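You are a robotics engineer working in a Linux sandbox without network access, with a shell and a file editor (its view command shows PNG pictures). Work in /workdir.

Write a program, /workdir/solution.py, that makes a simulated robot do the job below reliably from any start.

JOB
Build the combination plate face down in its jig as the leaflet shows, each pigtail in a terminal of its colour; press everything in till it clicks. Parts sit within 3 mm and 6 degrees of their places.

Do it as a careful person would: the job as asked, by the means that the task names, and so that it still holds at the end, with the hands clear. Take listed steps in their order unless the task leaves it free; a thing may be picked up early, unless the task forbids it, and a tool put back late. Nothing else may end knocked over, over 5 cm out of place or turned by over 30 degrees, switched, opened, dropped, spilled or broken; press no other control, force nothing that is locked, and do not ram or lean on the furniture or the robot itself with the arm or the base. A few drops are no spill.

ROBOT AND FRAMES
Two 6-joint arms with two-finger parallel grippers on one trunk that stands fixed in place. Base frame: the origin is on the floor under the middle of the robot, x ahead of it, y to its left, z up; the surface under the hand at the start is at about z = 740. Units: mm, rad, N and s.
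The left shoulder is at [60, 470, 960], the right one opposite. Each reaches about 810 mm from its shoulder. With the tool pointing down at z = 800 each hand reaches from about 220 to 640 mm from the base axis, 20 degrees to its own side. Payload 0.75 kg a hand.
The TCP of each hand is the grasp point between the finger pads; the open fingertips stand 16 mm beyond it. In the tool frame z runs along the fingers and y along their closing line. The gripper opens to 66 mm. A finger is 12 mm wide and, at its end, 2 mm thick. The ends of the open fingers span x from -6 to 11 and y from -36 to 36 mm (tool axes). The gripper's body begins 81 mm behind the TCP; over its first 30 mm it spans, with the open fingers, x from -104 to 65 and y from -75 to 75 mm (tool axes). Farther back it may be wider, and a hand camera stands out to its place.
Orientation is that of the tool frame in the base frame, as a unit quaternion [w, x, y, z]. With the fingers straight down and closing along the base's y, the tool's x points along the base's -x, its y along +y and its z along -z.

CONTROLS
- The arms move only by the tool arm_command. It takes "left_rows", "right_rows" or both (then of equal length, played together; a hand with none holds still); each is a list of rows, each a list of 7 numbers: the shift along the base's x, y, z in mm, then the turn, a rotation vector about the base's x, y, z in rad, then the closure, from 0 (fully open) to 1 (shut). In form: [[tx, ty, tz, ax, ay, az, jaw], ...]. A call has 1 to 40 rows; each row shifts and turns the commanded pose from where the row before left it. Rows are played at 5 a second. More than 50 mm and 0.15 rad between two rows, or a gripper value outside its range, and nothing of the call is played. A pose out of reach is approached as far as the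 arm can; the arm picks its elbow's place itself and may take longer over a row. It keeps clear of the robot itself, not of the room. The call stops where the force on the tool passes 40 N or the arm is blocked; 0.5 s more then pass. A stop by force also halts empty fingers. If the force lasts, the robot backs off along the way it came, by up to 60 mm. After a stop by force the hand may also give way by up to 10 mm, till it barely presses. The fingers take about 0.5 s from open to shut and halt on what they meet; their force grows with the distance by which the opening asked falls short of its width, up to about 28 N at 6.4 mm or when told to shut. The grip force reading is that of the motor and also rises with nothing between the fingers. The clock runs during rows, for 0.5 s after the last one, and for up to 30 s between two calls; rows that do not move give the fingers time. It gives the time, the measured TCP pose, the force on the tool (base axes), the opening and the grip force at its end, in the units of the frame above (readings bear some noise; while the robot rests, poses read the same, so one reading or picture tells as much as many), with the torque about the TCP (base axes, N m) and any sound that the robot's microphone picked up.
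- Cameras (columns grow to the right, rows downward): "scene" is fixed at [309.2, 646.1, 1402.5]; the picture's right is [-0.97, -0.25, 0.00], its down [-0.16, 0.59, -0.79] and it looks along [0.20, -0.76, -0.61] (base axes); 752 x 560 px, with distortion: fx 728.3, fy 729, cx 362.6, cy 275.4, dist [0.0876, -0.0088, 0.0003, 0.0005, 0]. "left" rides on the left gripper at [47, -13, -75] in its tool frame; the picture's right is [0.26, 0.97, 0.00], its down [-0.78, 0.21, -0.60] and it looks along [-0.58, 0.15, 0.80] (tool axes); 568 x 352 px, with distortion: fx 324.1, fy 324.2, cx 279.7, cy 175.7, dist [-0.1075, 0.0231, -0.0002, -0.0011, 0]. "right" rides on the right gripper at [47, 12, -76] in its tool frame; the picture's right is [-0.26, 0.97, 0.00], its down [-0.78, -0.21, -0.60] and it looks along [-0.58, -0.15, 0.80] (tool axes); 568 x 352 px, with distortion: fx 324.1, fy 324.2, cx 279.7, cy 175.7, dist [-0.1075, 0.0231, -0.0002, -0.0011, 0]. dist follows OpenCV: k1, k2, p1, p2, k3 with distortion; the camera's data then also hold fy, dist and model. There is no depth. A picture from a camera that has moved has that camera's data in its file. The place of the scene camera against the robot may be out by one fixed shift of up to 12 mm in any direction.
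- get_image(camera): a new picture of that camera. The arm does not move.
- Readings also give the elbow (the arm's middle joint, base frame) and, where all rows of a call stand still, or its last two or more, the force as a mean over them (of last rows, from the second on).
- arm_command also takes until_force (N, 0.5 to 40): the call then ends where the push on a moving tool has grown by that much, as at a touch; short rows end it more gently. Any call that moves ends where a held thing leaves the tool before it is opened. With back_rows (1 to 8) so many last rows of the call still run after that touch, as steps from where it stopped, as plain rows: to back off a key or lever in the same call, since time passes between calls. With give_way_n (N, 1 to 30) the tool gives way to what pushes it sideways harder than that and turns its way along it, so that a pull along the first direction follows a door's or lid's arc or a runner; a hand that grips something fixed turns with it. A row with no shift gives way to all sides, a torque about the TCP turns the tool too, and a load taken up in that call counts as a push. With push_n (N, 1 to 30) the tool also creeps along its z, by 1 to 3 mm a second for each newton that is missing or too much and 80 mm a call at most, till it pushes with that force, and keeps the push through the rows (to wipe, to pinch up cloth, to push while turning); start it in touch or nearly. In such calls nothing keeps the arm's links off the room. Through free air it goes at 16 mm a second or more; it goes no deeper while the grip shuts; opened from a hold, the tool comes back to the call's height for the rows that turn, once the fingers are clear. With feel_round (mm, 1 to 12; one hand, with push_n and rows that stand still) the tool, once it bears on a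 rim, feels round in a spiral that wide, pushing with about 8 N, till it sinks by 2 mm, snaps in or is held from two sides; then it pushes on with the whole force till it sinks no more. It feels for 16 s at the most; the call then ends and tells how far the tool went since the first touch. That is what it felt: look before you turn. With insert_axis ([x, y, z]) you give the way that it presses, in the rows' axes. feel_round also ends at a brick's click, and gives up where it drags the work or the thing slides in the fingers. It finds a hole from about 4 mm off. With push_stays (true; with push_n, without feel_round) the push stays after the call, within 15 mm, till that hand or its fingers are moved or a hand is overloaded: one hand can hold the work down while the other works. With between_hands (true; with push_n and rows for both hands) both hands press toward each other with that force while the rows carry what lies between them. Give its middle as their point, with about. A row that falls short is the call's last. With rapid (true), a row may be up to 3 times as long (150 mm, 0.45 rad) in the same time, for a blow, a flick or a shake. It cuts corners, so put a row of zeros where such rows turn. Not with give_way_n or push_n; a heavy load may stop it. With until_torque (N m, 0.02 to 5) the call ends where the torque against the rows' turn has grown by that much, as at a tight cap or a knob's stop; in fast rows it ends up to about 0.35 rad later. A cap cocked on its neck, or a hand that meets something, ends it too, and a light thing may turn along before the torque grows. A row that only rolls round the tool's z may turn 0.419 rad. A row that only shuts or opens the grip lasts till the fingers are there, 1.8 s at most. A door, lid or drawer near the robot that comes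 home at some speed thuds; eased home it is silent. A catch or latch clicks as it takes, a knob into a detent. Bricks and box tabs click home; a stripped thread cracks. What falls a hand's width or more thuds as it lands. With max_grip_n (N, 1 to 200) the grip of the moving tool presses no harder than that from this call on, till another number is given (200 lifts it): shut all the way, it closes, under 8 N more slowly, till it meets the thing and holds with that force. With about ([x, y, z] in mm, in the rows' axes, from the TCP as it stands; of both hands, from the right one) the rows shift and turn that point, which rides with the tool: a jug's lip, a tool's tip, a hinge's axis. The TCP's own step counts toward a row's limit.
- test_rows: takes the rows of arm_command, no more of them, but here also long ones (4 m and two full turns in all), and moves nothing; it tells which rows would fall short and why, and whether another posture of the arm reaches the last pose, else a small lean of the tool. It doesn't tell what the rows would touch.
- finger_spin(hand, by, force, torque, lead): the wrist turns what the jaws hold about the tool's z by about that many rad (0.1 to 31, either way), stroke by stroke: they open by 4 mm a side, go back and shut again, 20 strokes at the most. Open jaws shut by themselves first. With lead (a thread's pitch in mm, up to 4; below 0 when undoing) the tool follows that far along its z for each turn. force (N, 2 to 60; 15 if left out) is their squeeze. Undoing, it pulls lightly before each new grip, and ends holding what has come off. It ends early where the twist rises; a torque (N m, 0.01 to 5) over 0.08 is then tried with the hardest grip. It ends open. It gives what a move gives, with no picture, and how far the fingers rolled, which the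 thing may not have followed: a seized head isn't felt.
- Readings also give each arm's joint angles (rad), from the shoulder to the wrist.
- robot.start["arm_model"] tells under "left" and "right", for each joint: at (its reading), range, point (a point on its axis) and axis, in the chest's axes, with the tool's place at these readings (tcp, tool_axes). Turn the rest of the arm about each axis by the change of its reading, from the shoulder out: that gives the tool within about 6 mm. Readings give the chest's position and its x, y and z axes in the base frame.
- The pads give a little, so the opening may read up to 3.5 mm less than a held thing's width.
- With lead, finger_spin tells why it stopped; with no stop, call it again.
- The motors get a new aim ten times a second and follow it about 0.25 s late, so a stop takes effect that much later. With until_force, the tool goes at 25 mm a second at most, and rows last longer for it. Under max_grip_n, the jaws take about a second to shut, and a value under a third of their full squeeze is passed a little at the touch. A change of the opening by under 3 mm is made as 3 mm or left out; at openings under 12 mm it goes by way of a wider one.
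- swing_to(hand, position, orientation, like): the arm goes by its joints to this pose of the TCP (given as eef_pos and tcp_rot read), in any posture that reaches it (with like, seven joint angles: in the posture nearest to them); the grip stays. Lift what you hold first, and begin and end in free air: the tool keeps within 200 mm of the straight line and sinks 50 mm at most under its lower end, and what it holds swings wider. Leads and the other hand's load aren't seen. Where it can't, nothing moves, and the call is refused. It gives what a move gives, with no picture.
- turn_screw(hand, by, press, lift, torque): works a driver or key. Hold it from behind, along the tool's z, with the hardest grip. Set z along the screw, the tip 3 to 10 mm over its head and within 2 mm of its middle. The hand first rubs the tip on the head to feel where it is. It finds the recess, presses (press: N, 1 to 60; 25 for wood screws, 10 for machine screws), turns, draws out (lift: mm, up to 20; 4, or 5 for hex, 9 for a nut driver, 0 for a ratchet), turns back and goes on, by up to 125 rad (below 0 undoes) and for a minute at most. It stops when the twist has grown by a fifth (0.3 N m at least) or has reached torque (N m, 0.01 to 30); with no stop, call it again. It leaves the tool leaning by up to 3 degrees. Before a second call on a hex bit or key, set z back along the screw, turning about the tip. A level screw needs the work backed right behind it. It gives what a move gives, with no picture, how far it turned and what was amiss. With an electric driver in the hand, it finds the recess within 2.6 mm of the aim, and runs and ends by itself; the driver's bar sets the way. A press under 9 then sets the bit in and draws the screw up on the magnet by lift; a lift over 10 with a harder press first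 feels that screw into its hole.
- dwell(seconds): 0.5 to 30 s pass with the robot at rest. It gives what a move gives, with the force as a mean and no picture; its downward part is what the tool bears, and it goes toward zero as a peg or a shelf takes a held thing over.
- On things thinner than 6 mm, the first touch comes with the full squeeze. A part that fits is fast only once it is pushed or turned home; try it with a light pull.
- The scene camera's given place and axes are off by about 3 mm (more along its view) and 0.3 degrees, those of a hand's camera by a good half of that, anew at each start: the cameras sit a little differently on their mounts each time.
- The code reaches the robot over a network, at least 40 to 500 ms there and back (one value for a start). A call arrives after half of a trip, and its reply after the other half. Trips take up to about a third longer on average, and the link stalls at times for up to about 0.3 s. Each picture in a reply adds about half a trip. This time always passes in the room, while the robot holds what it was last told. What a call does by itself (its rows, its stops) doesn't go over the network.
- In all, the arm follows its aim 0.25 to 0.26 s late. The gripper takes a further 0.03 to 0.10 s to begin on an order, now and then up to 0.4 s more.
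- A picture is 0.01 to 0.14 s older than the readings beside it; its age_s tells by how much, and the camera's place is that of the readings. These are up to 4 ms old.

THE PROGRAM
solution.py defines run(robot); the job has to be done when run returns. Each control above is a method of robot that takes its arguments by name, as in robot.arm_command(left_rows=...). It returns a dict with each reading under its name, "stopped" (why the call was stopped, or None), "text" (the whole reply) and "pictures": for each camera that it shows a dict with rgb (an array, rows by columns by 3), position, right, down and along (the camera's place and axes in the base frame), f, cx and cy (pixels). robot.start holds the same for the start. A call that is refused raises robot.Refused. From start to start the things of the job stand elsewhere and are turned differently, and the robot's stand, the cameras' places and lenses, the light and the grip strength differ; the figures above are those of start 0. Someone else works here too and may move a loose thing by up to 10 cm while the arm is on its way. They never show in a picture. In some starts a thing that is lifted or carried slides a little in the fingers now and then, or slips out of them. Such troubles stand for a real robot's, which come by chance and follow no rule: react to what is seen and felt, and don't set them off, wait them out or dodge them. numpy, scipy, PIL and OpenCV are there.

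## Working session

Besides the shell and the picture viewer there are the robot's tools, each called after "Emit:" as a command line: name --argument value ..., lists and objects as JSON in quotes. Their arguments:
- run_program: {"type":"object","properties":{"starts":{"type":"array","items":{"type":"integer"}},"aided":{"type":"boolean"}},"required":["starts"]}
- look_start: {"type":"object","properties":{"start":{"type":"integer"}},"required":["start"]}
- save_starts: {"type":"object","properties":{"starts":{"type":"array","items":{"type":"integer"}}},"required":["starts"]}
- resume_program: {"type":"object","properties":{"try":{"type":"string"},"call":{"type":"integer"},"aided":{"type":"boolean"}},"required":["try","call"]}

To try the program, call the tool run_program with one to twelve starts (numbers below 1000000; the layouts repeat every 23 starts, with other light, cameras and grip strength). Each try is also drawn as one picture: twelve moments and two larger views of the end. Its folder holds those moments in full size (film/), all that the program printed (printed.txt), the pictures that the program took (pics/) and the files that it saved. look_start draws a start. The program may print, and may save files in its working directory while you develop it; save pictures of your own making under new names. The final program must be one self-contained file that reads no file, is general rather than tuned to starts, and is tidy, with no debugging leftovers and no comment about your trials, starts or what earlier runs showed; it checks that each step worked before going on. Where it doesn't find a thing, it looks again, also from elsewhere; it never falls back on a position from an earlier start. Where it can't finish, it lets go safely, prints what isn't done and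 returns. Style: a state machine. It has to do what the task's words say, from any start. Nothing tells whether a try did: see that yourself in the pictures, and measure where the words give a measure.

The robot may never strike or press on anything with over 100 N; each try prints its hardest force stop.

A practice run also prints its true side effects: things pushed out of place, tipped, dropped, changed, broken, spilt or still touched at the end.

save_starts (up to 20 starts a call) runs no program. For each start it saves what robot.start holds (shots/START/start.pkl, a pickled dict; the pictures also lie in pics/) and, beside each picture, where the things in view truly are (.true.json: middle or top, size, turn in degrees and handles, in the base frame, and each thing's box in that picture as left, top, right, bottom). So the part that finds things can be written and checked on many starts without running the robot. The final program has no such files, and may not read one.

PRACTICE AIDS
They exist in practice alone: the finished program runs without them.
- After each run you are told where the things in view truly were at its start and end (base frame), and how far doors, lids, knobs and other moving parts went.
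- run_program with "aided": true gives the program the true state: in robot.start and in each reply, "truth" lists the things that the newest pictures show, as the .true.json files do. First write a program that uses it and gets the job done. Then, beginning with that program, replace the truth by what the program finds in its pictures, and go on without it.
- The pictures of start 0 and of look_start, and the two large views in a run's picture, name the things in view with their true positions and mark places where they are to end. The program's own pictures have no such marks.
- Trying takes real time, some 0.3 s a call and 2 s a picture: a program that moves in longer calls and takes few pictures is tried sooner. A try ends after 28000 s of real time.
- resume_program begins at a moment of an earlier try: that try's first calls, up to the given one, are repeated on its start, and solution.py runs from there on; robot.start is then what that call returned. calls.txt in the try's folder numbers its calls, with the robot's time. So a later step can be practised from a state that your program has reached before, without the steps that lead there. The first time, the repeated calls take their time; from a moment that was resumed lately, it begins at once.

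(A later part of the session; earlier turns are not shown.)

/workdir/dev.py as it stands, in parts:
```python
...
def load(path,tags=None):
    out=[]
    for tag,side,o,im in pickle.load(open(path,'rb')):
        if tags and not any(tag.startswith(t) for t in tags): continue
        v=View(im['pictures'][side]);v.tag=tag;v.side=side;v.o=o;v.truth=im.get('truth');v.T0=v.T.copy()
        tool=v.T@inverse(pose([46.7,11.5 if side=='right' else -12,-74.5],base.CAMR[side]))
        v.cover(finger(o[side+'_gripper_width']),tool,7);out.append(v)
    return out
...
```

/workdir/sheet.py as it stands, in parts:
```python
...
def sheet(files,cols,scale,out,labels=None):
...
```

```bash
cd /workdir; cat src/10_geometry.py src/20_arm.py src/30_vision.py
```

```text
import itertools
import math

import cv2
import numpy as np
from scipy import ndimage
from scipy.spatial import ConvexHull
from scipy.spatial.transform import Rotation

# ---------------------------------------------------------------------------
# Geometry. Poses are 4 x 4 matrices, lengths mm, angles rad.
# ---------------------------------------------------------------------------

DEG = math.pi / 180
UP = np.array([0.0, 0.0, 1.0])
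TABLE_Z = 740.0


def unit(v):
    v = np.asarray(v, float)
    return v / np.linalg.norm(v, axis=-1, keepdims=True)


def wrap(angle):
    return (angle + math.pi) % (2 * math.pi) - math.pi


def rot(vector):
    return cv2.Rodrigues(np.asarray(vector, float))[0]


def rot_x(a):
    c, s = math.cos(a), math.sin(a)
    return np.array([[1, 0, 0], [0, c, -s], [0, s, c]])


def rot_y(a):
    c, s = math.cos(a), math.sin(a)
    return np.array([[c, 0, s], [0, 1, 0], [-s, 0, c]])


def rot_z(a):
    c, s = math.cos(a), math.sin(a)
    return np.array([[c, -s, 0], [s, c, 0], [0, 0, 1]])


def rotvec(matrix):
    return Rotation.from_matrix(matrix).as_rotvec()


def pose(position=(0, 0, 0), rotation=None):
    T = np.eye(4)
    T[:3, 3] = position
    if rotation is not None:
        T[:3, :3] = rotation
    return T


def inverse(T):
    return pose(-T[:3, :3].T @ T[:3, 3], T[:3, :3].T)


def apply(T, points):
    return np.asarray(points, float) @ T[:3, :3].T + T[:3, 3]


def shifted(T, shift):
    return pose(T[:3, 3] + shift, T[:3, :3])


def nudged(T, twist):
    """T shifted by twist[:3] and turned about its own origin by twist[3:]."""
    return pose(T[:3, 3] + twist[:3], rot(twist[3:]) @ T[:3, :3])


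def difference(A, B):
    """The twist for which nudged(B, twist) is A."""
    return np.r_[A[:3, 3] - B[:3, 3], rotvec(A[:3, :3] @ B[:3, :3].T)]


def heading(vector):
    return math.atan2(vector[1], vector[0])


def tilt_of(T):
    return math.acos(np.clip(T[2, 2], -1, 1))


def box(x0, x1, y0, y1, z0, z1):
    return np.array(list(itertools.product((x0, x1), (y0, y1), (z0, z1))), float)


def mirrored(solids, *axes):
    """The solids with their mirror images across the given axes."""
    for axis in axes:
        flip = np.where(np.arange(3) == axis, -1, 1)
        solids = solids + [s * flip for s in solids]
    return solids


def circle(centre, radius, count=20):
    a = np.linspace(0, 2 * math.pi, count + 1)
    return np.asarray(centre, float) + radius * np.c_[np.cos(a), np.sin(a), 0 * a]


class Shape:
    """A rigid thing: convex solids, plus lines drawn on them.

    It holds sample points along every edge that a camera could see.
    """

    def __init__(self, solids, lines=(), spacing=2.0):
        self.solids = [np.asarray(s, float) for s in solids]
        self.corners = np.vstack(self.solids)
        hulls = [ConvexHull(s) for s in self.solids]
        faces = [np.unique(h.equations.round(6), axis=0) for h in hulls]
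        most = max(len(f) for f in faces)
        self.planes = np.array([np.vstack([f] + [f[:1]] * (most - len(f))) for f in faces])
        points, tangents = self._sample([e for h in hulls for e in self._creases(h)], spacing)
        real = self._is_crease(points, tangents)
        points, tangents = points[real], tangents[real]
        if len(lines):
            drawn = self._sample([e for line in lines for e in zip(line[:-1], line[1:])], spacing)
            points, tangents = np.vstack([points, drawn[0]]), np.vstack([tangents, drawn[1]])
        self.points, self.tangents = points, tangents

    @staticmethod
    def _creases(hull):
        for i, neighbours in enumerate(hull.neighbors):
            for k, j in enumerate(neighbours):
                if j > i and hull.equations[i, :3] @ hull.equations[j, :3] < 0.95:
                    yield hull.points[np.delete(hull.simplices[i], k)]

    @staticmethod
    def _sample(segments, spacing):
        points, tangents = [], []
        for a, b in segments:
            count = max(1, round(np.linalg.norm(b - a) / spacing))
            points.append(a + np.outer((np.arange(count) + 0.5) / count, b - a))
            tangents.append(np.tile(unit(b - a), (count, 1)))
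        return np.vstack(points), np.vstack(tangents)

    def _is_crease(self, points, tangents):
        u = unit(np.cross(tangents, [0.31, 0.52, 0.79]))
        v = np.cross(tangents, u)
        filled = sum(self.clearance(points + 0.2 * (math.cos(a) * u + math.sin(a) * v)) < 0
                     for a in np.arange(16) * math.pi / 8)
        return (filled != 8) & (filled != 16)

    def clearance(self, points):
        """Roughly how far each point lies outside the shape."""
        height = np.einsum('sfk,nk->nsf', self.planes[..., :3], points) + self.planes[..., 3]
        return height.max(2).min(1)

    def hides(self, eye, points):
        """Whether the shape stands between the eye and each point."""
        rays = points - eye
        rays *= 1 - 0.4 / np.linalg.norm(rays, axis=1, keepdims=True)
        slope = np.einsum('sfk,nk->nsf', self.planes[..., :3], rays)
        height = self.planes[..., :3] @ eye + self.planes[..., 3] + 0.03
        crossing = -height / np.where(np.abs(slope) < 1e-9, 1e-9, slope)
        enter = np.where(slope < 0, crossing, 0).max(2)
        leave = np.where(slope >= 0, crossing, 1).min(2)
        return (np.maximum(enter, 0) < np.minimum(leave, 1)).any(1)


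def finger(opening):
    """The two fingers in the tool frame, as convex solids."""
    taper = [box(-2.3 - 0.215 * d, 7.3 + 0.228 * d, 0, 1.2 + 0.4 * d, 16 - d, 16 - d) for d in range(0, 81, 10)]
    knuckle = [(21, -41), (26, -46), (29.5, -50.7), (31, -54.8), (30, -58.5), (25, -63), (18, -67), (10, -50)]
    parts = [np.vstack(pair) for pair in zip(taper[:-1], taper[1:])]
    parts += [np.array([(x, y, z) for x, z in knuckle for y in (y0, y0 + 9)]) for y0 in (0, 9, 18)]
    return mirrored([p + [0, opening / 2, 0] for p in parts], 1)


# ---------------------------------------------------------------------------
# Pictures, and fitting a shape's edges to them.
# ---------------------------------------------------------------------------

OPPONENT = np.array([[0.33, 0.34, 0.33], [0.9, -0.9, 0.0], [0.35, 0.35, -0.7]], np.float32)


def sample(image, uv):
    """The image, interpolated at an array of pixel positions."""
    uv = np.asarray(uv, np.float32)
    flat = uv.reshape(-1, 2)
    flat = np.vstack([flat, np.zeros((-len(flat) % 256, 2), np.float32)]).reshape(-1, 256, 2)
    values = cv2.remap(image, flat, None, cv2.INTER_LINEAR, borderMode=cv2.BORDER_REPLICATE)
    values = values.reshape((-1,) + image.shape[2:])[:uv.size // 2]
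    return values.reshape(uv.shape[:-1] + image.shape[2:])


class View:
    """One picture, with its camera's lens and pose."""

    def __init__(self, picture):
        self.rgb = np.asarray(picture['rgb'], np.float32)
        self.focal = np.array([picture['f'], picture.get('fy', picture['f'])])
        self.centre = np.array([picture['cx'], picture['cy']])
        self.dist = np.array(picture.get('dist', [0] * 5), float)
        axes = np.array([picture['right'], picture['down'], picture['along']], float).T
        self.T = pose(picture['position'], Rotation.from_matrix(axes).as_matrix())
        self.size = np.array(self.rgb.shape[1::-1])
        self.free = np.zeros(self.rgb.shape[:2], np.uint8)
        self.free[3:-3, 3:-3] = 1
        level = np.percentile(self.rgb[::4, ::4, 1], 70)
        smooth = cv2.GaussianBlur(self.rgb, (0, 0), 0.7) @ OPPONENT.T * (150 / max(level, 30))
        self.dx = cv2.Sobel(smooth, cv2.CV_32F, 1, 0, scale=0.125)
        self.dy = cv2.Sobel(smooth, cv2.CV_32F, 0, 1, scale=0.125)

    def pixels(self, local):
        """Pixel positions of points given in the camera's frame."""
        xy = local[..., :2] / np.maximum(local[..., 2:], 1.0)
        xy = np.clip(xy, -3, 3)
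        k1, k2, p1, p2, k3 = self.dist
        x, y = xy[..., 0], xy[..., 1]
        r2 = np.minimum(x * x + y * y, 2.0)
        radial = 1 + r2 * (k1 + r2 * (k2 + r2 * k3))
        bent = np.stack([x * radial + 2 * p1 * x * y + p2 * (r2 + 2 * x * x),
                         y * radial + 2 * p2 * x * y + p1 * (r2 + 2 * y * y)], -1)
        return bent * self.focal + self.centre

    def project(self, points):
        return self.pixels(apply(inverse(self.T), points))

    def rays(self, uv):
        K = np.array([[self.focal[0], 0, self.centre[0]], [0, self.focal[1], self.centre[1]], [0, 0, 1]])
        xy = cv2.undistortPoints(np.asarray(uv, float).reshape(-1, 1, 2), K, self.dist).reshape(-1, 2)
        return unit(np.c_[xy, np.ones(len(xy))]) @ self.T[:3, :3].T

    def on_level(self, uv, z):
        rays = self.rays(uv)
        return self.T[:3, 3] + rays * ((z - self.T[2, 3]) / np.minimum(rays[:, 2:], -1e-3))

    def is_free(self, uv):
        ij = np.clip(np.rint(uv), 0, self.size - 1).astype(int)
        return self.free[ij[..., 1], ij[..., 0]] > 0

    def silhouette(self, solids, T):
        mask = np.zeros_like(self.free)
        to_camera = inverse(self.T) @ T
        for solid in solids:
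            local = apply(to_camera, solid)
            if local[:, 2].min() > 5:
                outline = cv2.convexHull(np.rint(self.pixels(local) * 8).astype(np.int32))
                cv2.fillConvexPoly(mask, outline, 1, shift=3)
        return mask

    def cover(self, solids, T, margin=3):
        """Leave out the pixels behind these solids."""
        kernel = np.ones((2 * margin + 1,) * 2, np.uint8)
        self.free[cv2.dilate(self.silhouette(solids, T), kernel) > 0] = 0

    def contrast(self, uv, normals):
        """Strength of an edge across the given normals, per pixel."""
        across = sample(self.dx, uv) * normals[..., :1] + sample(self.dy, uv) * normals[..., 1:]
        return np.linalg.norm(across, axis=-1) * self.is_free(uv)


class Edges:
    """The edge points of a shape that one view can see."""

    def __init__(self, view, shape, T, others=()):
        self.view = view
        eye = view.T[:3, 3]
        world = apply(T, shape.points)
        seen = view.is_free(view.project(world)) & (apply(inverse(view.T), world)[:, 2] > 20)
        for other, place in [(shape, T)] + list(others):
            into = inverse(place)
            seen[seen] = ~other.hides(apply(into, eye), apply(into, world[seen]))
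        self.points = shape.points[seen]
        self.tangents = shape.tangents[seen]

    def __len__(self):
        return len(self.points)

    def project(self, T):
        """Pixel positions, normals, and how many pixels of edge each point stands for."""
        local = inverse(self.view.T) @ T
        uv = self.view.pixels(apply(local, self.points))
        along = self.view.pixels(apply(local, self.points + self.tangents)) - uv
        length = np.linalg.norm(along, axis=1) + 1e-9
        return uv, along[:, ::-1] * [1, -1] / length[:, None], np.minimum(length / 2, 1.0)

    def best_shift(self, T, reach):
        """The shift of the picture, within reach pixels, that puts the most contrast on the edges."""
        uv, normals, weight = self.project(T)
        every = slice(None, None, max(1, len(uv) // 250))
        uv, normals, weight = uv[every], normals[every], weight[every]
        steps = np.arange(-reach, reach + 0.1, 1.0 if reach < 10 else 1.5)
        shifts = np.stack(np.meshgrid(steps, steps), -1).reshape(-1, 2)
        contrast = self.view.contrast(uv + shifts[:, None], normals[None])
        score = (contrast / (contrast + 6)) @ weight
        return shifts[np.argmax(score * (1 - 0.08 * (shifts ** 2).sum(1) / reach ** 2))]

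    def match(self, T, reach):
        """For each point: offset to the nearest strong edge along its normal, and a weight."""
        uv, normals, weight = self.project(T)
        steps = np.arange(-reach - 0.5, reach + 0.6, 0.5)
        probes = uv[:, None] + steps[:, None] * normals[:, None]
        side = normals[:, None, ::-1] * [1, -1]
        contrast = sum(self.view.contrast(probes + k * side, normals[:, None]) for k in (-1, 0, 1)) / 3
        left, mid, right = contrast[:, :-2], contrast[:, 1:-1], contrast[:, 2:]
        peak = (mid >= left) & (mid > right) & (np.minimum(left, right) > 0)
        strength = np.where(peak, mid ** 2 / (mid ** 2 + 25), 0)
        best = np.argmax(strength * np.exp(-(steps[1:-1] / reach) ** 2), 1)
        left, mid, right, strength = (a[np.arange(len(uv)), best] for a in (left, mid, right, strength))
        fine = np.clip(0.25 * (right - left) / np.maximum(2 * mid - left - right, 1e-6), -0.25, 0.25)
        return steps[1:-1][best] + fine, strength, weight, normals

    def slopes(self, T, normals):
        """Pixels moved along the normals per unit of each component of a twist of T."""
        into = inverse(self.view.T)
        arms = self.points @ T[:3, :3].T
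        local = apply(into, arms + T[:3, 3])
        uv = self.view.pixels(local)
        moved = [((self.view.pixels(local + 0.1 * axis) - uv) * normals).sum(1) * 10 for axis in into[:3, :3].T]
        linear = np.stack(moved, 1)
        return np.hstack([linear, np.cross(arms, linear)])


class Fit:
    """A pose found in pictures: its information matrix and the share of edges that agree."""

    def __init__(self, T, information, support, count):
        self.T, self.information, self.support, self.count = T, information, support, count


def spread(shift, turn, height=None, yaw=None):
    """Information matrix of a pose that is known to about so many mm and degrees."""
    sigma = [shift, shift, height or shift, turn * DEG, turn * DEG, (yaw or turn) * DEG]
    return np.diag(1 / np.square(sigma))


def fit_shape(views, shape, guess, prior, others=(), search=0, reaches=(5, 3.5, 2.5, 2, 1.5, 1.5)):
    """Refine the pose of a shape by its edges, starting from guess and held near it by prior."""
    T = guess
    if search:
        view = views[0]
        edges = Edges(view, shape, T, others)
        if len(edges) >= 10:
            shift = edges.best_shift(T, search)
            _, normals, _ = edges.project(T)
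            J = edges.slopes(T, normals)
            T = nudged(T, np.linalg.solve(J.T @ J / 50 + prior, J.T @ (normals @ shift) / 50))
    information, support, count = np.zeros((6, 6)), 0.0, 0.0
    for step, reach in enumerate(reaches):
        if step % 2 == 0:
            seen = [e for e in (Edges(v, shape, T, others) for v in views) if len(e) >= 5]
        if not seen:
            return Fit(T, np.zeros((6, 6)), 0.0, 0.0)
        matches = [e.match(T, reach) for e in seen]
        J = np.vstack([e.slopes(T, m[3]) for e, m in zip(seen, matches)])
        offset, strength, weight = (np.concatenate([m[k] for m in matches]) for k in range(3))
        twist = np.zeros(6)
        for scale in (reach, reach / 2, reach / 3):
            miss = offset - J @ twist
            trust = strength * weight / (1 + (miss / scale) ** 2) ** 2
            information = J.T @ (J * trust[:, None])
            twist = np.linalg.solve(information + prior, J.T @ (trust * offset) - prior @ difference(T, guess))
        T = nudged(T, twist)
        count = weight.sum()
        support = (strength * weight * (np.abs(offset - J @ twist) < 1.0)).sum() / count
    return Fit(T, information, support, count)
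```

```bash
cd /workdir; cat base.py dev.py models_dev.py sheet.py
```

```text
import math, pickle
import numpy as np, cv2
from scipy.spatial.transform import Rotation as Rot
np.set_printoptions(precision=2,suppress=True,linewidth=200)
def quatR(q): return Rot.from_quat([q[1],q[2],q[3],q[0]]).as_matrix()
def Rx(a): return Rot.from_rotvec([a,0,0]).as_matrix()
def Ry(a): return Rot.from_rotvec([0,a,0]).as_matrix()
def Rz(a): return Rot.from_rotvec([0,0,a]).as_matrix()
def rv(R): return Rot.from_matrix(R).as_rotvec()
DOWN=np.diag([-1.,1,-1])
D=math.radians
def ori(yaw=0,pitch=0,roll=0): return Rz(D(yaw))@Ry(-D(pitch))@Rx(D(roll))@DOWN
LOG=[];VERB=False
class Arm:
    def __init__(s,robot,side):
        s.r=robot;s.side=side;s.take(robot.start);s.cp=s.p.copy();s.cR=s.R.copy();s.jaw=0.
    def take(s,o):
        s.o=o;s.p=np.array(o[s.side+'_eef_pos']);s.R=quatR(o[s.side+'_tcp_rot']);s.f=np.array(o[s.side+'_wrist_force'])
        s.w=o[s.side+'_gripper_width']
    def go(s,p=None,R=None,jaw=None,step=30,astep=0.12,hold=0,tag='',**kw):
        p=s.cp if p is None else np.array(p,float);R=s.cR if R is None else R
        if jaw is not None: s.jaw=jaw
        d=p-s.cp;a=rv(R@s.cR.T)
        n=max(1,int(math.ceil(max(np.linalg.norm(d)/step,np.linalg.norm(a)/astep))))
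        rows=[list(map(float,list(d/n)+list(a/n)+[s.jaw]))]*n+[[0,0,0,0,0,0,float(s.jaw)]]*hold
        for i in range(0,len(rows),40):
            o=s.r.arm_command(**{s.side+'_rows':rows[i:i+40]},**kw)
        s.take(o);s.cp=p.copy();s.cR=R.copy()
        if VERB: print(tag,s.side,'t',o['time'],'cmd',p,'err',s.p-p,'rerr',np.degrees(rv(s.R@R.T)),'f',s.f,'w',s.w,o['stopped'],list(o['pictures']))
        return o
    def swing(s,p,R,tag=''):
        q=ik(s.side,p,R);x=Rot.from_matrix(R).as_quat()
        o=s.r.swing_to(hand=s.side,position=list(map(float,p)),orientation=[float(x[i]) for i in (3,0,1,2)],like=[float(v) for v in (q[0],q[1],0,q[2],q[3],q[4],q[5])])
        s.take(o);s.cp=np.array(p,float);s.cR=R.copy()
        if VERB: print('swing',tag,s.side,'t',o['time'],'cmd',p,'err',s.p-p,'rerr',np.degrees(rv(s.R@R.T)),'f',s.f,o['stopped'],o[s.side+'_joint angles'],q)
    def snap(s,tag='',cam=None):
        o=s.r.get_image(camera=cam or s.side)
        LOG.append((tag,s.side,{k:v for k,v in s.o.items() if k!='pictures'},o))
        return o
def dump(): pickle.dump(LOG,open('log.pkl','wb'))
SH={'left':np.array([60.,470,960]),'right':np.array([60.,-470,960])}
SG={'left':-1.,'right':1.}
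LA=math.hypot(60,300);LB=300.;LT=199.7;A0=math.atan2(60,300)
LIM=np.array([[-3.054,3.054],[-1.815,1.221],[0.035,3.106],[-3.054,3.054],[-1.832,2.199],[-3.054,3.054]])
T0=np.array([[0,0,1.],[0,1,0],[-1,0,0]])
def fk(side,q):
    g=SG[side]
    R=Rz(g*q[0])@Ry(q[1]);p=SH[side]+R@[60,0,300]
    R=R@Ry(q[2]-math.pi/2);p=p+R@[LB,0,0]
    R=R@Rx(g*q[3])@Ry(q[4])@Rx(g*q[5])@T0
    return p+R[:,2]*LT,R
def ik(side,p,R):
    g=SG[side];w=p-R[:,2]*LT-SH[side]
    d=np.linalg.norm(w)
    if d>LA+LB: return None
    a=math.atan2(w[1],w[0]);r=math.hypot(w[0],w[1])
    q2=math.atan2(r,w[2])-math.acos((LA*LA+d*d-LB*LB)/(2*LA*d))-A0
    q3=math.pi-math.acos((LA*LA+LB*LB-d*d)/(2*LA*LB))+A0
    M=(Rz(a)@Ry(q2+q3-math.pi/2)).T@R@T0.T
    q5=math.acos(np.clip(M[0,0],-1,1));q4=math.atan2(M[1,0],-M[2,0]);q6=math.atan2(M[0,1],M[0,2])
    if abs(q4)>math.pi/2+FLIP: q4,q5,q6=wrap(q4+math.pi),-q5,wrap(q6+math.pi)
    return np.array([g*a,q2,q3,g*q4,q5,g*q6])
FLIP=0.
def wrap(a): return (a+math.pi)%(2*math.pi)-math.pi
def reach(side,p,R): return np.linalg.norm(p-R[:,2]*LT-SH[side])
CAMP={'left':np.array([47.,-13,-75]),'right':np.array([47.,12,-76])}
CAMA={'left':np.array([-0.58,0.15,0.80]),'right':np.array([-0.58,-0.15,0.80])}
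CAMR={'left':np.array([[0.2556,0.9668,0],[-0.7760,0.2051,-0.5965],[-0.5767,0.1525,0.8026]]).T,
      'right':np.array([[-0.2556,0.9668,0],[-0.7760,-0.2051,-0.5965],[-0.5767,-0.1525,0.8026]]).T}
for k in CAMR:
    u_,_,v_=np.linalg.svd(CAMR[k]);CAMR[k]=u_@v_
def unit(v): v=np.array(v,float);return v/np.linalg.norm(v)
def lookat(side,T,v,dist,zmin=790,roll=None):
    v=unit(v);best=None
    for a in np.radians(np.arange(-180,180,5)):
        h=np.array([math.cos(a),math.sin(a),0]);dn=unit(h-v*(h@v))
        C=np.array([np.cross(dn,v),dn,v]).T
        R=C@CAMR[side].T;p=np.array(T)-v*dist-R@CAMP[side]
        q=ik(side,p,R)
        if q is None or reach(side,p,R)>597 or (q<LIM[:,0]+.1).any() or (q>LIM[:,1]-.1).any(): continue
        tips=p[2]+16*R[2,2]-36*abs(R[2,1])
        if tips<zmin: continue
        B=np.array([[x,y,z] for x in (-110,65) for y in (-75,75) for z in (-81,-150)])@R.T+p
        if B[:,2].min()<zmin+10 or ((B-[692,0,740])@[-0.855,0,0.52]).min()<25: continue
        c=abs(q[5]-(0 if roll is None else roll))+abs(q[3])*.5
        if best is None or c<best[0]: best=(c,p,R,q)
    return best
import glob,pickle,json,sys
src=''.join(open(f).read() for f in sorted(glob.glob('/workdir/src/*.py')))
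exec(compile(src,'sol','exec'))
from sheet import sheet
np.set_printoptions(precision=2,suppress=True,linewidth=200)
def draw(view,items,scale=3,crop=True,gamma=1.0,pad=25,others=()):
    im=(255*(np.clip(view.rgb[:,:,::-1],0,255)/255)**gamma).astype(np.uint8)
    im=cv2.resize(im,None,fx=scale,fy=scale,interpolation=cv2.INTER_CUBIC);all_=[]
    cols=[(0,0,255),(255,0,0),(255,0,255),(0,160,0),(0,255,255),(255,255,0)]
    for k,(shape,T) in enumerate(items):
        e=Edges(view,shape,T,[o for j,o in enumerate(items) if j!=k]+list(others))
        if not len(e): continue
        uv=e.project(T)[0];all_.append(uv)
        for u in uv: cv2.circle(im,tuple(np.rint(((u+.5)*scale-.5)*4).astype(int)),4 if scale>=2 else 2,cols[k%6],-1,cv2.LINE_AA,2)
    if crop and all_:
        uv=np.vstack(all_);a=np.maximum(uv.min(0)-pad,0)*scale;b=(uv.max(0)+pad)*scale
        im=im[int(a[1]):int(b[1]),int(a[0]):int(b[0])]
    return im
import base
def load(path,tags=None):
    out=[]
    for tag,side,o,im in pickle.load(open(path,'rb')):
        if tags and not any(tag.startswith(t) for t in tags): continue
        v=View(im['pictures'][side]);v.tag=tag;v.side=side;v.o=o;v.truth=im.get('truth');v.T0=v.T.copy()
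        tool=v.T@inverse(pose([46.7,11.5 if side=='right' else -12,-74.5],base.CAMR[side]))
        v.cover(finger(o[side+'_gripper_width']),tool,7);out.append(v)
    return out
from scipy.spatial import cKDTree
def rectify(v,T,xr,yr,z,s=5,gamma=1,grid=10):
    xs=np.arange(xr[0],xr[1],1/s);ys=np.arange(yr[0],yr[1],1/s)
    P=np.stack(np.broadcast_arrays(xs[None,:],ys[::-1,None],z),-1)
    uv=v.project(apply(T,P));im=sample(v.rgb,uv)
    im=np.ascontiguousarray((255*(im[:,:,::-1]/255)**gamma).astype(np.uint8))
    for x in range(int(math.ceil(xr[0]/grid))*grid,int(xr[1]),grid):
        for y in range(int(math.ceil(yr[0]/grid))*grid,int(yr[1]),grid):
            c=(int((x-xr[0])*s),int((yr[1]-y)*s)-1);cv2.circle(im,c,3 if x==0 or y==0 else 1,(0,0,255),-1)
    return im
def tune(make,p,items,free,iters=6,reach=2,prior=spread(5,3),others=lambda v:(),quiet=False):
    """items: list of [view,T]"""
    p=dict(p)
    for it in range(iters):
        S=make(**p);D=[]
        for k in free:
            S2=make(**{**p,k:p[k]+1e-3});d,i=cKDTree(S2.points).query(S.points);dd=(S2.points[i]-S.points)/1e-3;dd[d>5e-3]=0;D.append(dd)
        tree=cKDTree(S.points);n=len(free);H=np.eye(n)*0.5;g=np.zeros(n);sup=[]
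        for item in items:
            v,T=item;f=fit_shape([v],S,T,prior,others(v),reaches=(reach+.5,reach,1.5));item[1]=T=f.T;sup.append(f.support)
            e=Edges(v,S,T,others(v));idx=tree.query(e.points)[1];off,st,w,nr=e.match(T,reach);J=e.slopes(T,nr)
            A=np.stack([((d[idx]@T[:3,:3].T)*J[:,:3]).sum(1) for d in D],1);W=st*w/(1+(off/(reach/2))**2)**2
            Hp=J.T@(J*W[:,None])+prior;B=A.T@(J*W[:,None]);M=np.linalg.inv(Hp)
            H+=A.T@(A*W[:,None])-B@M@B.T;g+=A.T@(W*off)-B@M@(J.T@(W*off))
        dp=np.linalg.solve(H,g)
        for k,x in zip(free,dp): p[k]+=x
    print('support %.3f'%np.mean(sup),', '.join('%s=%.2f(%.2f)'%(k,p[k],s) for k,s in zip(free,np.sqrt(np.diag(np.linalg.inv(H))))))
    return p
from dev import *
def mjig(a=61.5,b=84.4,h=16,px=40.3,py=60,w=10,bh=8,ch=3,cw=2.5,y0=30.5,y1=54.5,ex=22,sx=51.5,sy=76.5,sr=3.7,sz=1):
    sec=[(0,0),(w,0),(w,bh),(cw,bh),(0,bh-ch)]
    side=np.array([(px+u,y,z) for u,z in sec for y in (y0,y1)]);end=np.array([(x,py+u,z) for u,z in sec for x in (-ex,ex)])
    return Shape([box(-a,a,-b,b,-h,0)]+mirrored([side],0,1)+mirrored([end],1),mirrored([circle((sx,sy,sz),sr,12)],0,1))
JIG=mjig(a=62,b=85,h=16.1,px=40.1,py=59.75,w=10,bh=9.7,ch=5.2,cw=2.3,y0=30.05,y1=54,ex=22,sx=52.05,sy=77,sr=3.5,sz=2.4)
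import sys,cv2,numpy as np
def sheet(files,cols,scale,out,labels=None):
    ims=[]
    for i,f in enumerate(files):
        im=cv2.imread(f) if isinstance(f,str) else f
        im=cv2.resize(im,None,fx=scale,fy=scale,interpolation=cv2.INTER_AREA if scale<1 else cv2.INTER_CUBIC)
        if labels: cv2.putText(im,str(labels[i]),(5,20),0,0.6,(0,0,255),2)
        ims.append(im)
    H=max(i.shape[0] for i in ims);W=max(i.shape[1] for i in ims)
    ims=[cv2.copyMakeBorder(i,0,H-i.shape[0],0,W-i.shape[1],cv2.BORDER_CONSTANT) for i in ims]
    while len(ims)%cols: ims.append(np.zeros_like(ims[0]))
    cv2.imwrite(out,np.vstack([np.hstack(ims[i:i+cols]) for i in range(0,len(ims),cols)]))
```

View /workdir/start0/pics/000_scene.png

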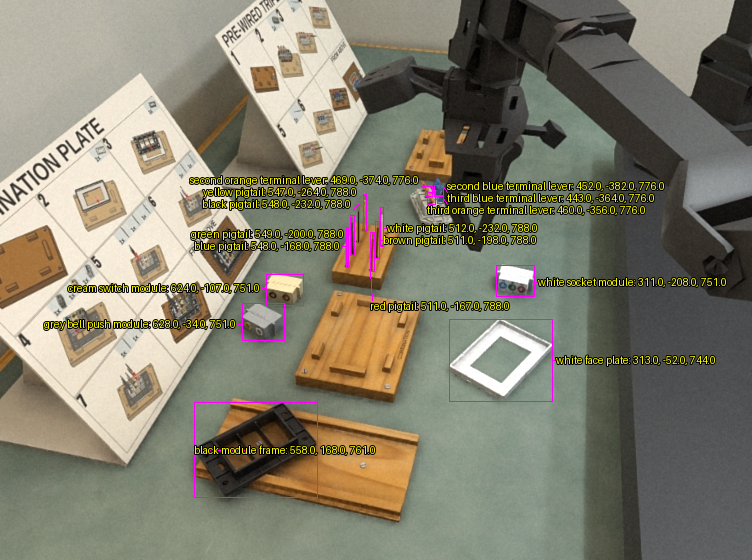

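```bash
cd /workdir; ls v runs; python3 -c "
import pickle
L=pickle.load(open('runs/005_start0/log.pkl','rb'))
for t,s,o,im in L: print(t,s,list(im.keys()))
import json
d=json.load(open([f for f in __import__('glob').glob('shots/0/**/*.true.json',recursive=True) if 'scene' in f][0]))
print(json.dumps(d)[:5000])
"
```

```text
runs:
002_start1
004_start0
005_start0
006_start1
006_start2
006_start5
007_start0
007_start22

v:
a.png
b.png
leaf-140_70 right ['stopped', 'text', 'taken', 'truth', 'pictures']
leaf0_70 right ['stopped', 'text', 'taken', 'truth', 'pictures']
leaf0_150 right ['stopped', 'text', 'taken', 'truth', 'pictures']
leaf-140_150 right ['stopped', 'text', 'taken', 'truth', 'pictures']
jig right ['stopped', 'text', 'taken', 'truth', 'pictures']
jig2 right ['stopped', 'text', 'taken', 'truth', 'pictures']
sock_top right ['stopped', 'text', 'taken', 'truth', 'pictures']
sock_t right ['stopped', 'text', 'taken', 'truth', 'pictures']
plate right ['stopped', 'text', 'taken', 'truth', 'pictures']
plate2 right ['stopped', 'text', 'taken', 'truth', 'pictures']
leaf140_70 left ['stopped', 'text', 'taken', 'truth', 'pictures']
leaf140_150 left ['stopped', 'text', 'taken', 'truth', 'pictures']
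frame left ['stopped', 'text', 'taken', 'truth', 'pictures']
jig3 left ['stopped', 'text', 'taken', 'truth', 'pictures']
{"time_s": 0.0, "things": [{"name": "white face plate", "centre": [313.0, -52.0, 744.0], "size": [118.0, 79.0, 9.0], "yaw": 64.0, "tilt": 0, "foot_top_z": [740.0, 749.0], "box": [449, 319, 552, 401]}, {"name": "black module frame", "centre": [558.0, 168.0, 761.0], "size": [112.0, 73.0, 16.0], "yaw": -129.0, "tilt": 0, "foot_top_z": [753.0, 769.0], "box": [194, 402, 317, 497]}, {"name": "white socket module", "centre": [311.0, -208.0, 751.0], "size": [22.0, 51.0, 34.0], "yaw": 84.0, "tilt": 90, "foot_top_z": [740.0, 762.0], "box": [496, 265, 534, 296]}, {"name": "cream switch module", "centre": [624.0, -107.0, 751.0], "size": [22.0, 51.0, 34.0], "yaw": 88.0, "tilt": 90, "foot_top_z": [740.0, 762.0], "box": [266, 274, 303, 305]}, {"name": "grey bell push module", "centre": [628.0, -34.0, 751.0], "size": [22.0, 51.0, 34.0], "yaw": 68.0, "tilt": 90, "foot_top_z": [740.0, 762.0], "box": [242, 303, 284, 340]}, {"name": "blue pigtail", "centre": [548.0, -168.0, 788.0], "size": [4.0, 4.0, 76.0], "yaw": -90.0, "tilt": 2, "foot_top_z": [750.0, 826.0], "box": [346, 227, 348, 267]}, {"name": "green pigtail", "centre": [549.0, -200.0, 788.0], "size": [4.0, 4.0, 76.0], "yaw": -90.0, "tilt": 2, "foot_top_z": [750.0, 826.0], "box": [350, 215, 354, 255]}, {"name": "red pigtail", "centre": [511.0, -167.0, 788.0], "size": [4.0, 4.0, 76.0], "yaw": -90.0, "tilt": 2, "foot_top_z": [750.0, 826.0], "box": [370, 232, 374, 271]}, {"name": "black pigtail", "centre": [548.0, -232.0, 788.0], "size": [4.0, 4.0, 76.0], "yaw": -90.0, "tilt": 2, "foot_top_z": [750.0, 826.0], "box": [357, 204, 359, 243]}, {"name": "brown pigtail", "centre": [511.0, -198.0, 788.0], "size": [4.0, 4.0, 76.0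], "yaw": -90.0, "tilt": 2, "foot_top_z": [750.0, 826.0], "box": [375, 221, 379, 258]}, {"name": "yellow pigtail", "centre": [547.0, -264.0, 788.0], "size": [4.0, 4.0, 76.0], "yaw": -90.0, "tilt": 2, "foot_top_z": [750.0, 826.0], "box": [363, 194, 366, 231]}, {"name": "white pigtail", "centre": [512.0, -232.0, 788.0], "size": [4.0, 4.0, 76.0], "yaw": -90.0, "tilt": 2, "foot_top_z": [750.0, 826.0], "box": [380, 207, 383, 246]}, {"name": "third blue terminal lever", "centre": [443.0, -364.0, 776.0], "moves": "turns", "axis": [-0.42, 0.91, 0.0], "pivot": [447.0, -362.0, 769.0], "now": 60.0, "shut_open": [0.0, 60.0], "box": [437, 195, 443, 203]}, {"name": "third orange terminal lever", "centre": [460.0, -356.0, 776.0], "moves": "turns", "axis": [0.42, -0.91, 0.0], "pivot": [456.0, -358.0, 769.0], "now": 60.0, "shut_open": [0.0, 60.0], "box": [427, 192, 435, 204]}, {"name": "second blue terminal lever", "centre": [452.0, -382.0, 776.0], "moves": "turns", "axis": [-0.42, 0.91, 0.0], "pivot": [456.0, -380.0, 769.0], "now": 60.0, "shut_open": [0.0, 60.0], "box": [434, 185, 443, 196]}, {"name": "second orange terminal lever", "centre": [469.0, -374.0, 776.0], "moves": "turns", "axis": [0.42, -0.91, 0.0], "pivot": [465.0, -376.0, 769.0], "now": 60.0, "shut_open": [0.0, 60.0], "box": [425, 186, 432, 196]}]}
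```

```bash
cd /workdir; cat > a.py <<'E'
from dev import *
V=load('runs/005_start0/log.pkl')
ims=[np.ascontiguousarray(v.rgb[:,:,::-1].astype(np.uint8)) for v in V if v.tag in('sock_top','sock_t','plate','plate2','frame','jig3')]
sheet(ims,2,1.6,'v/a.png')
E
python3 a.py
```

```text
(no output)
```

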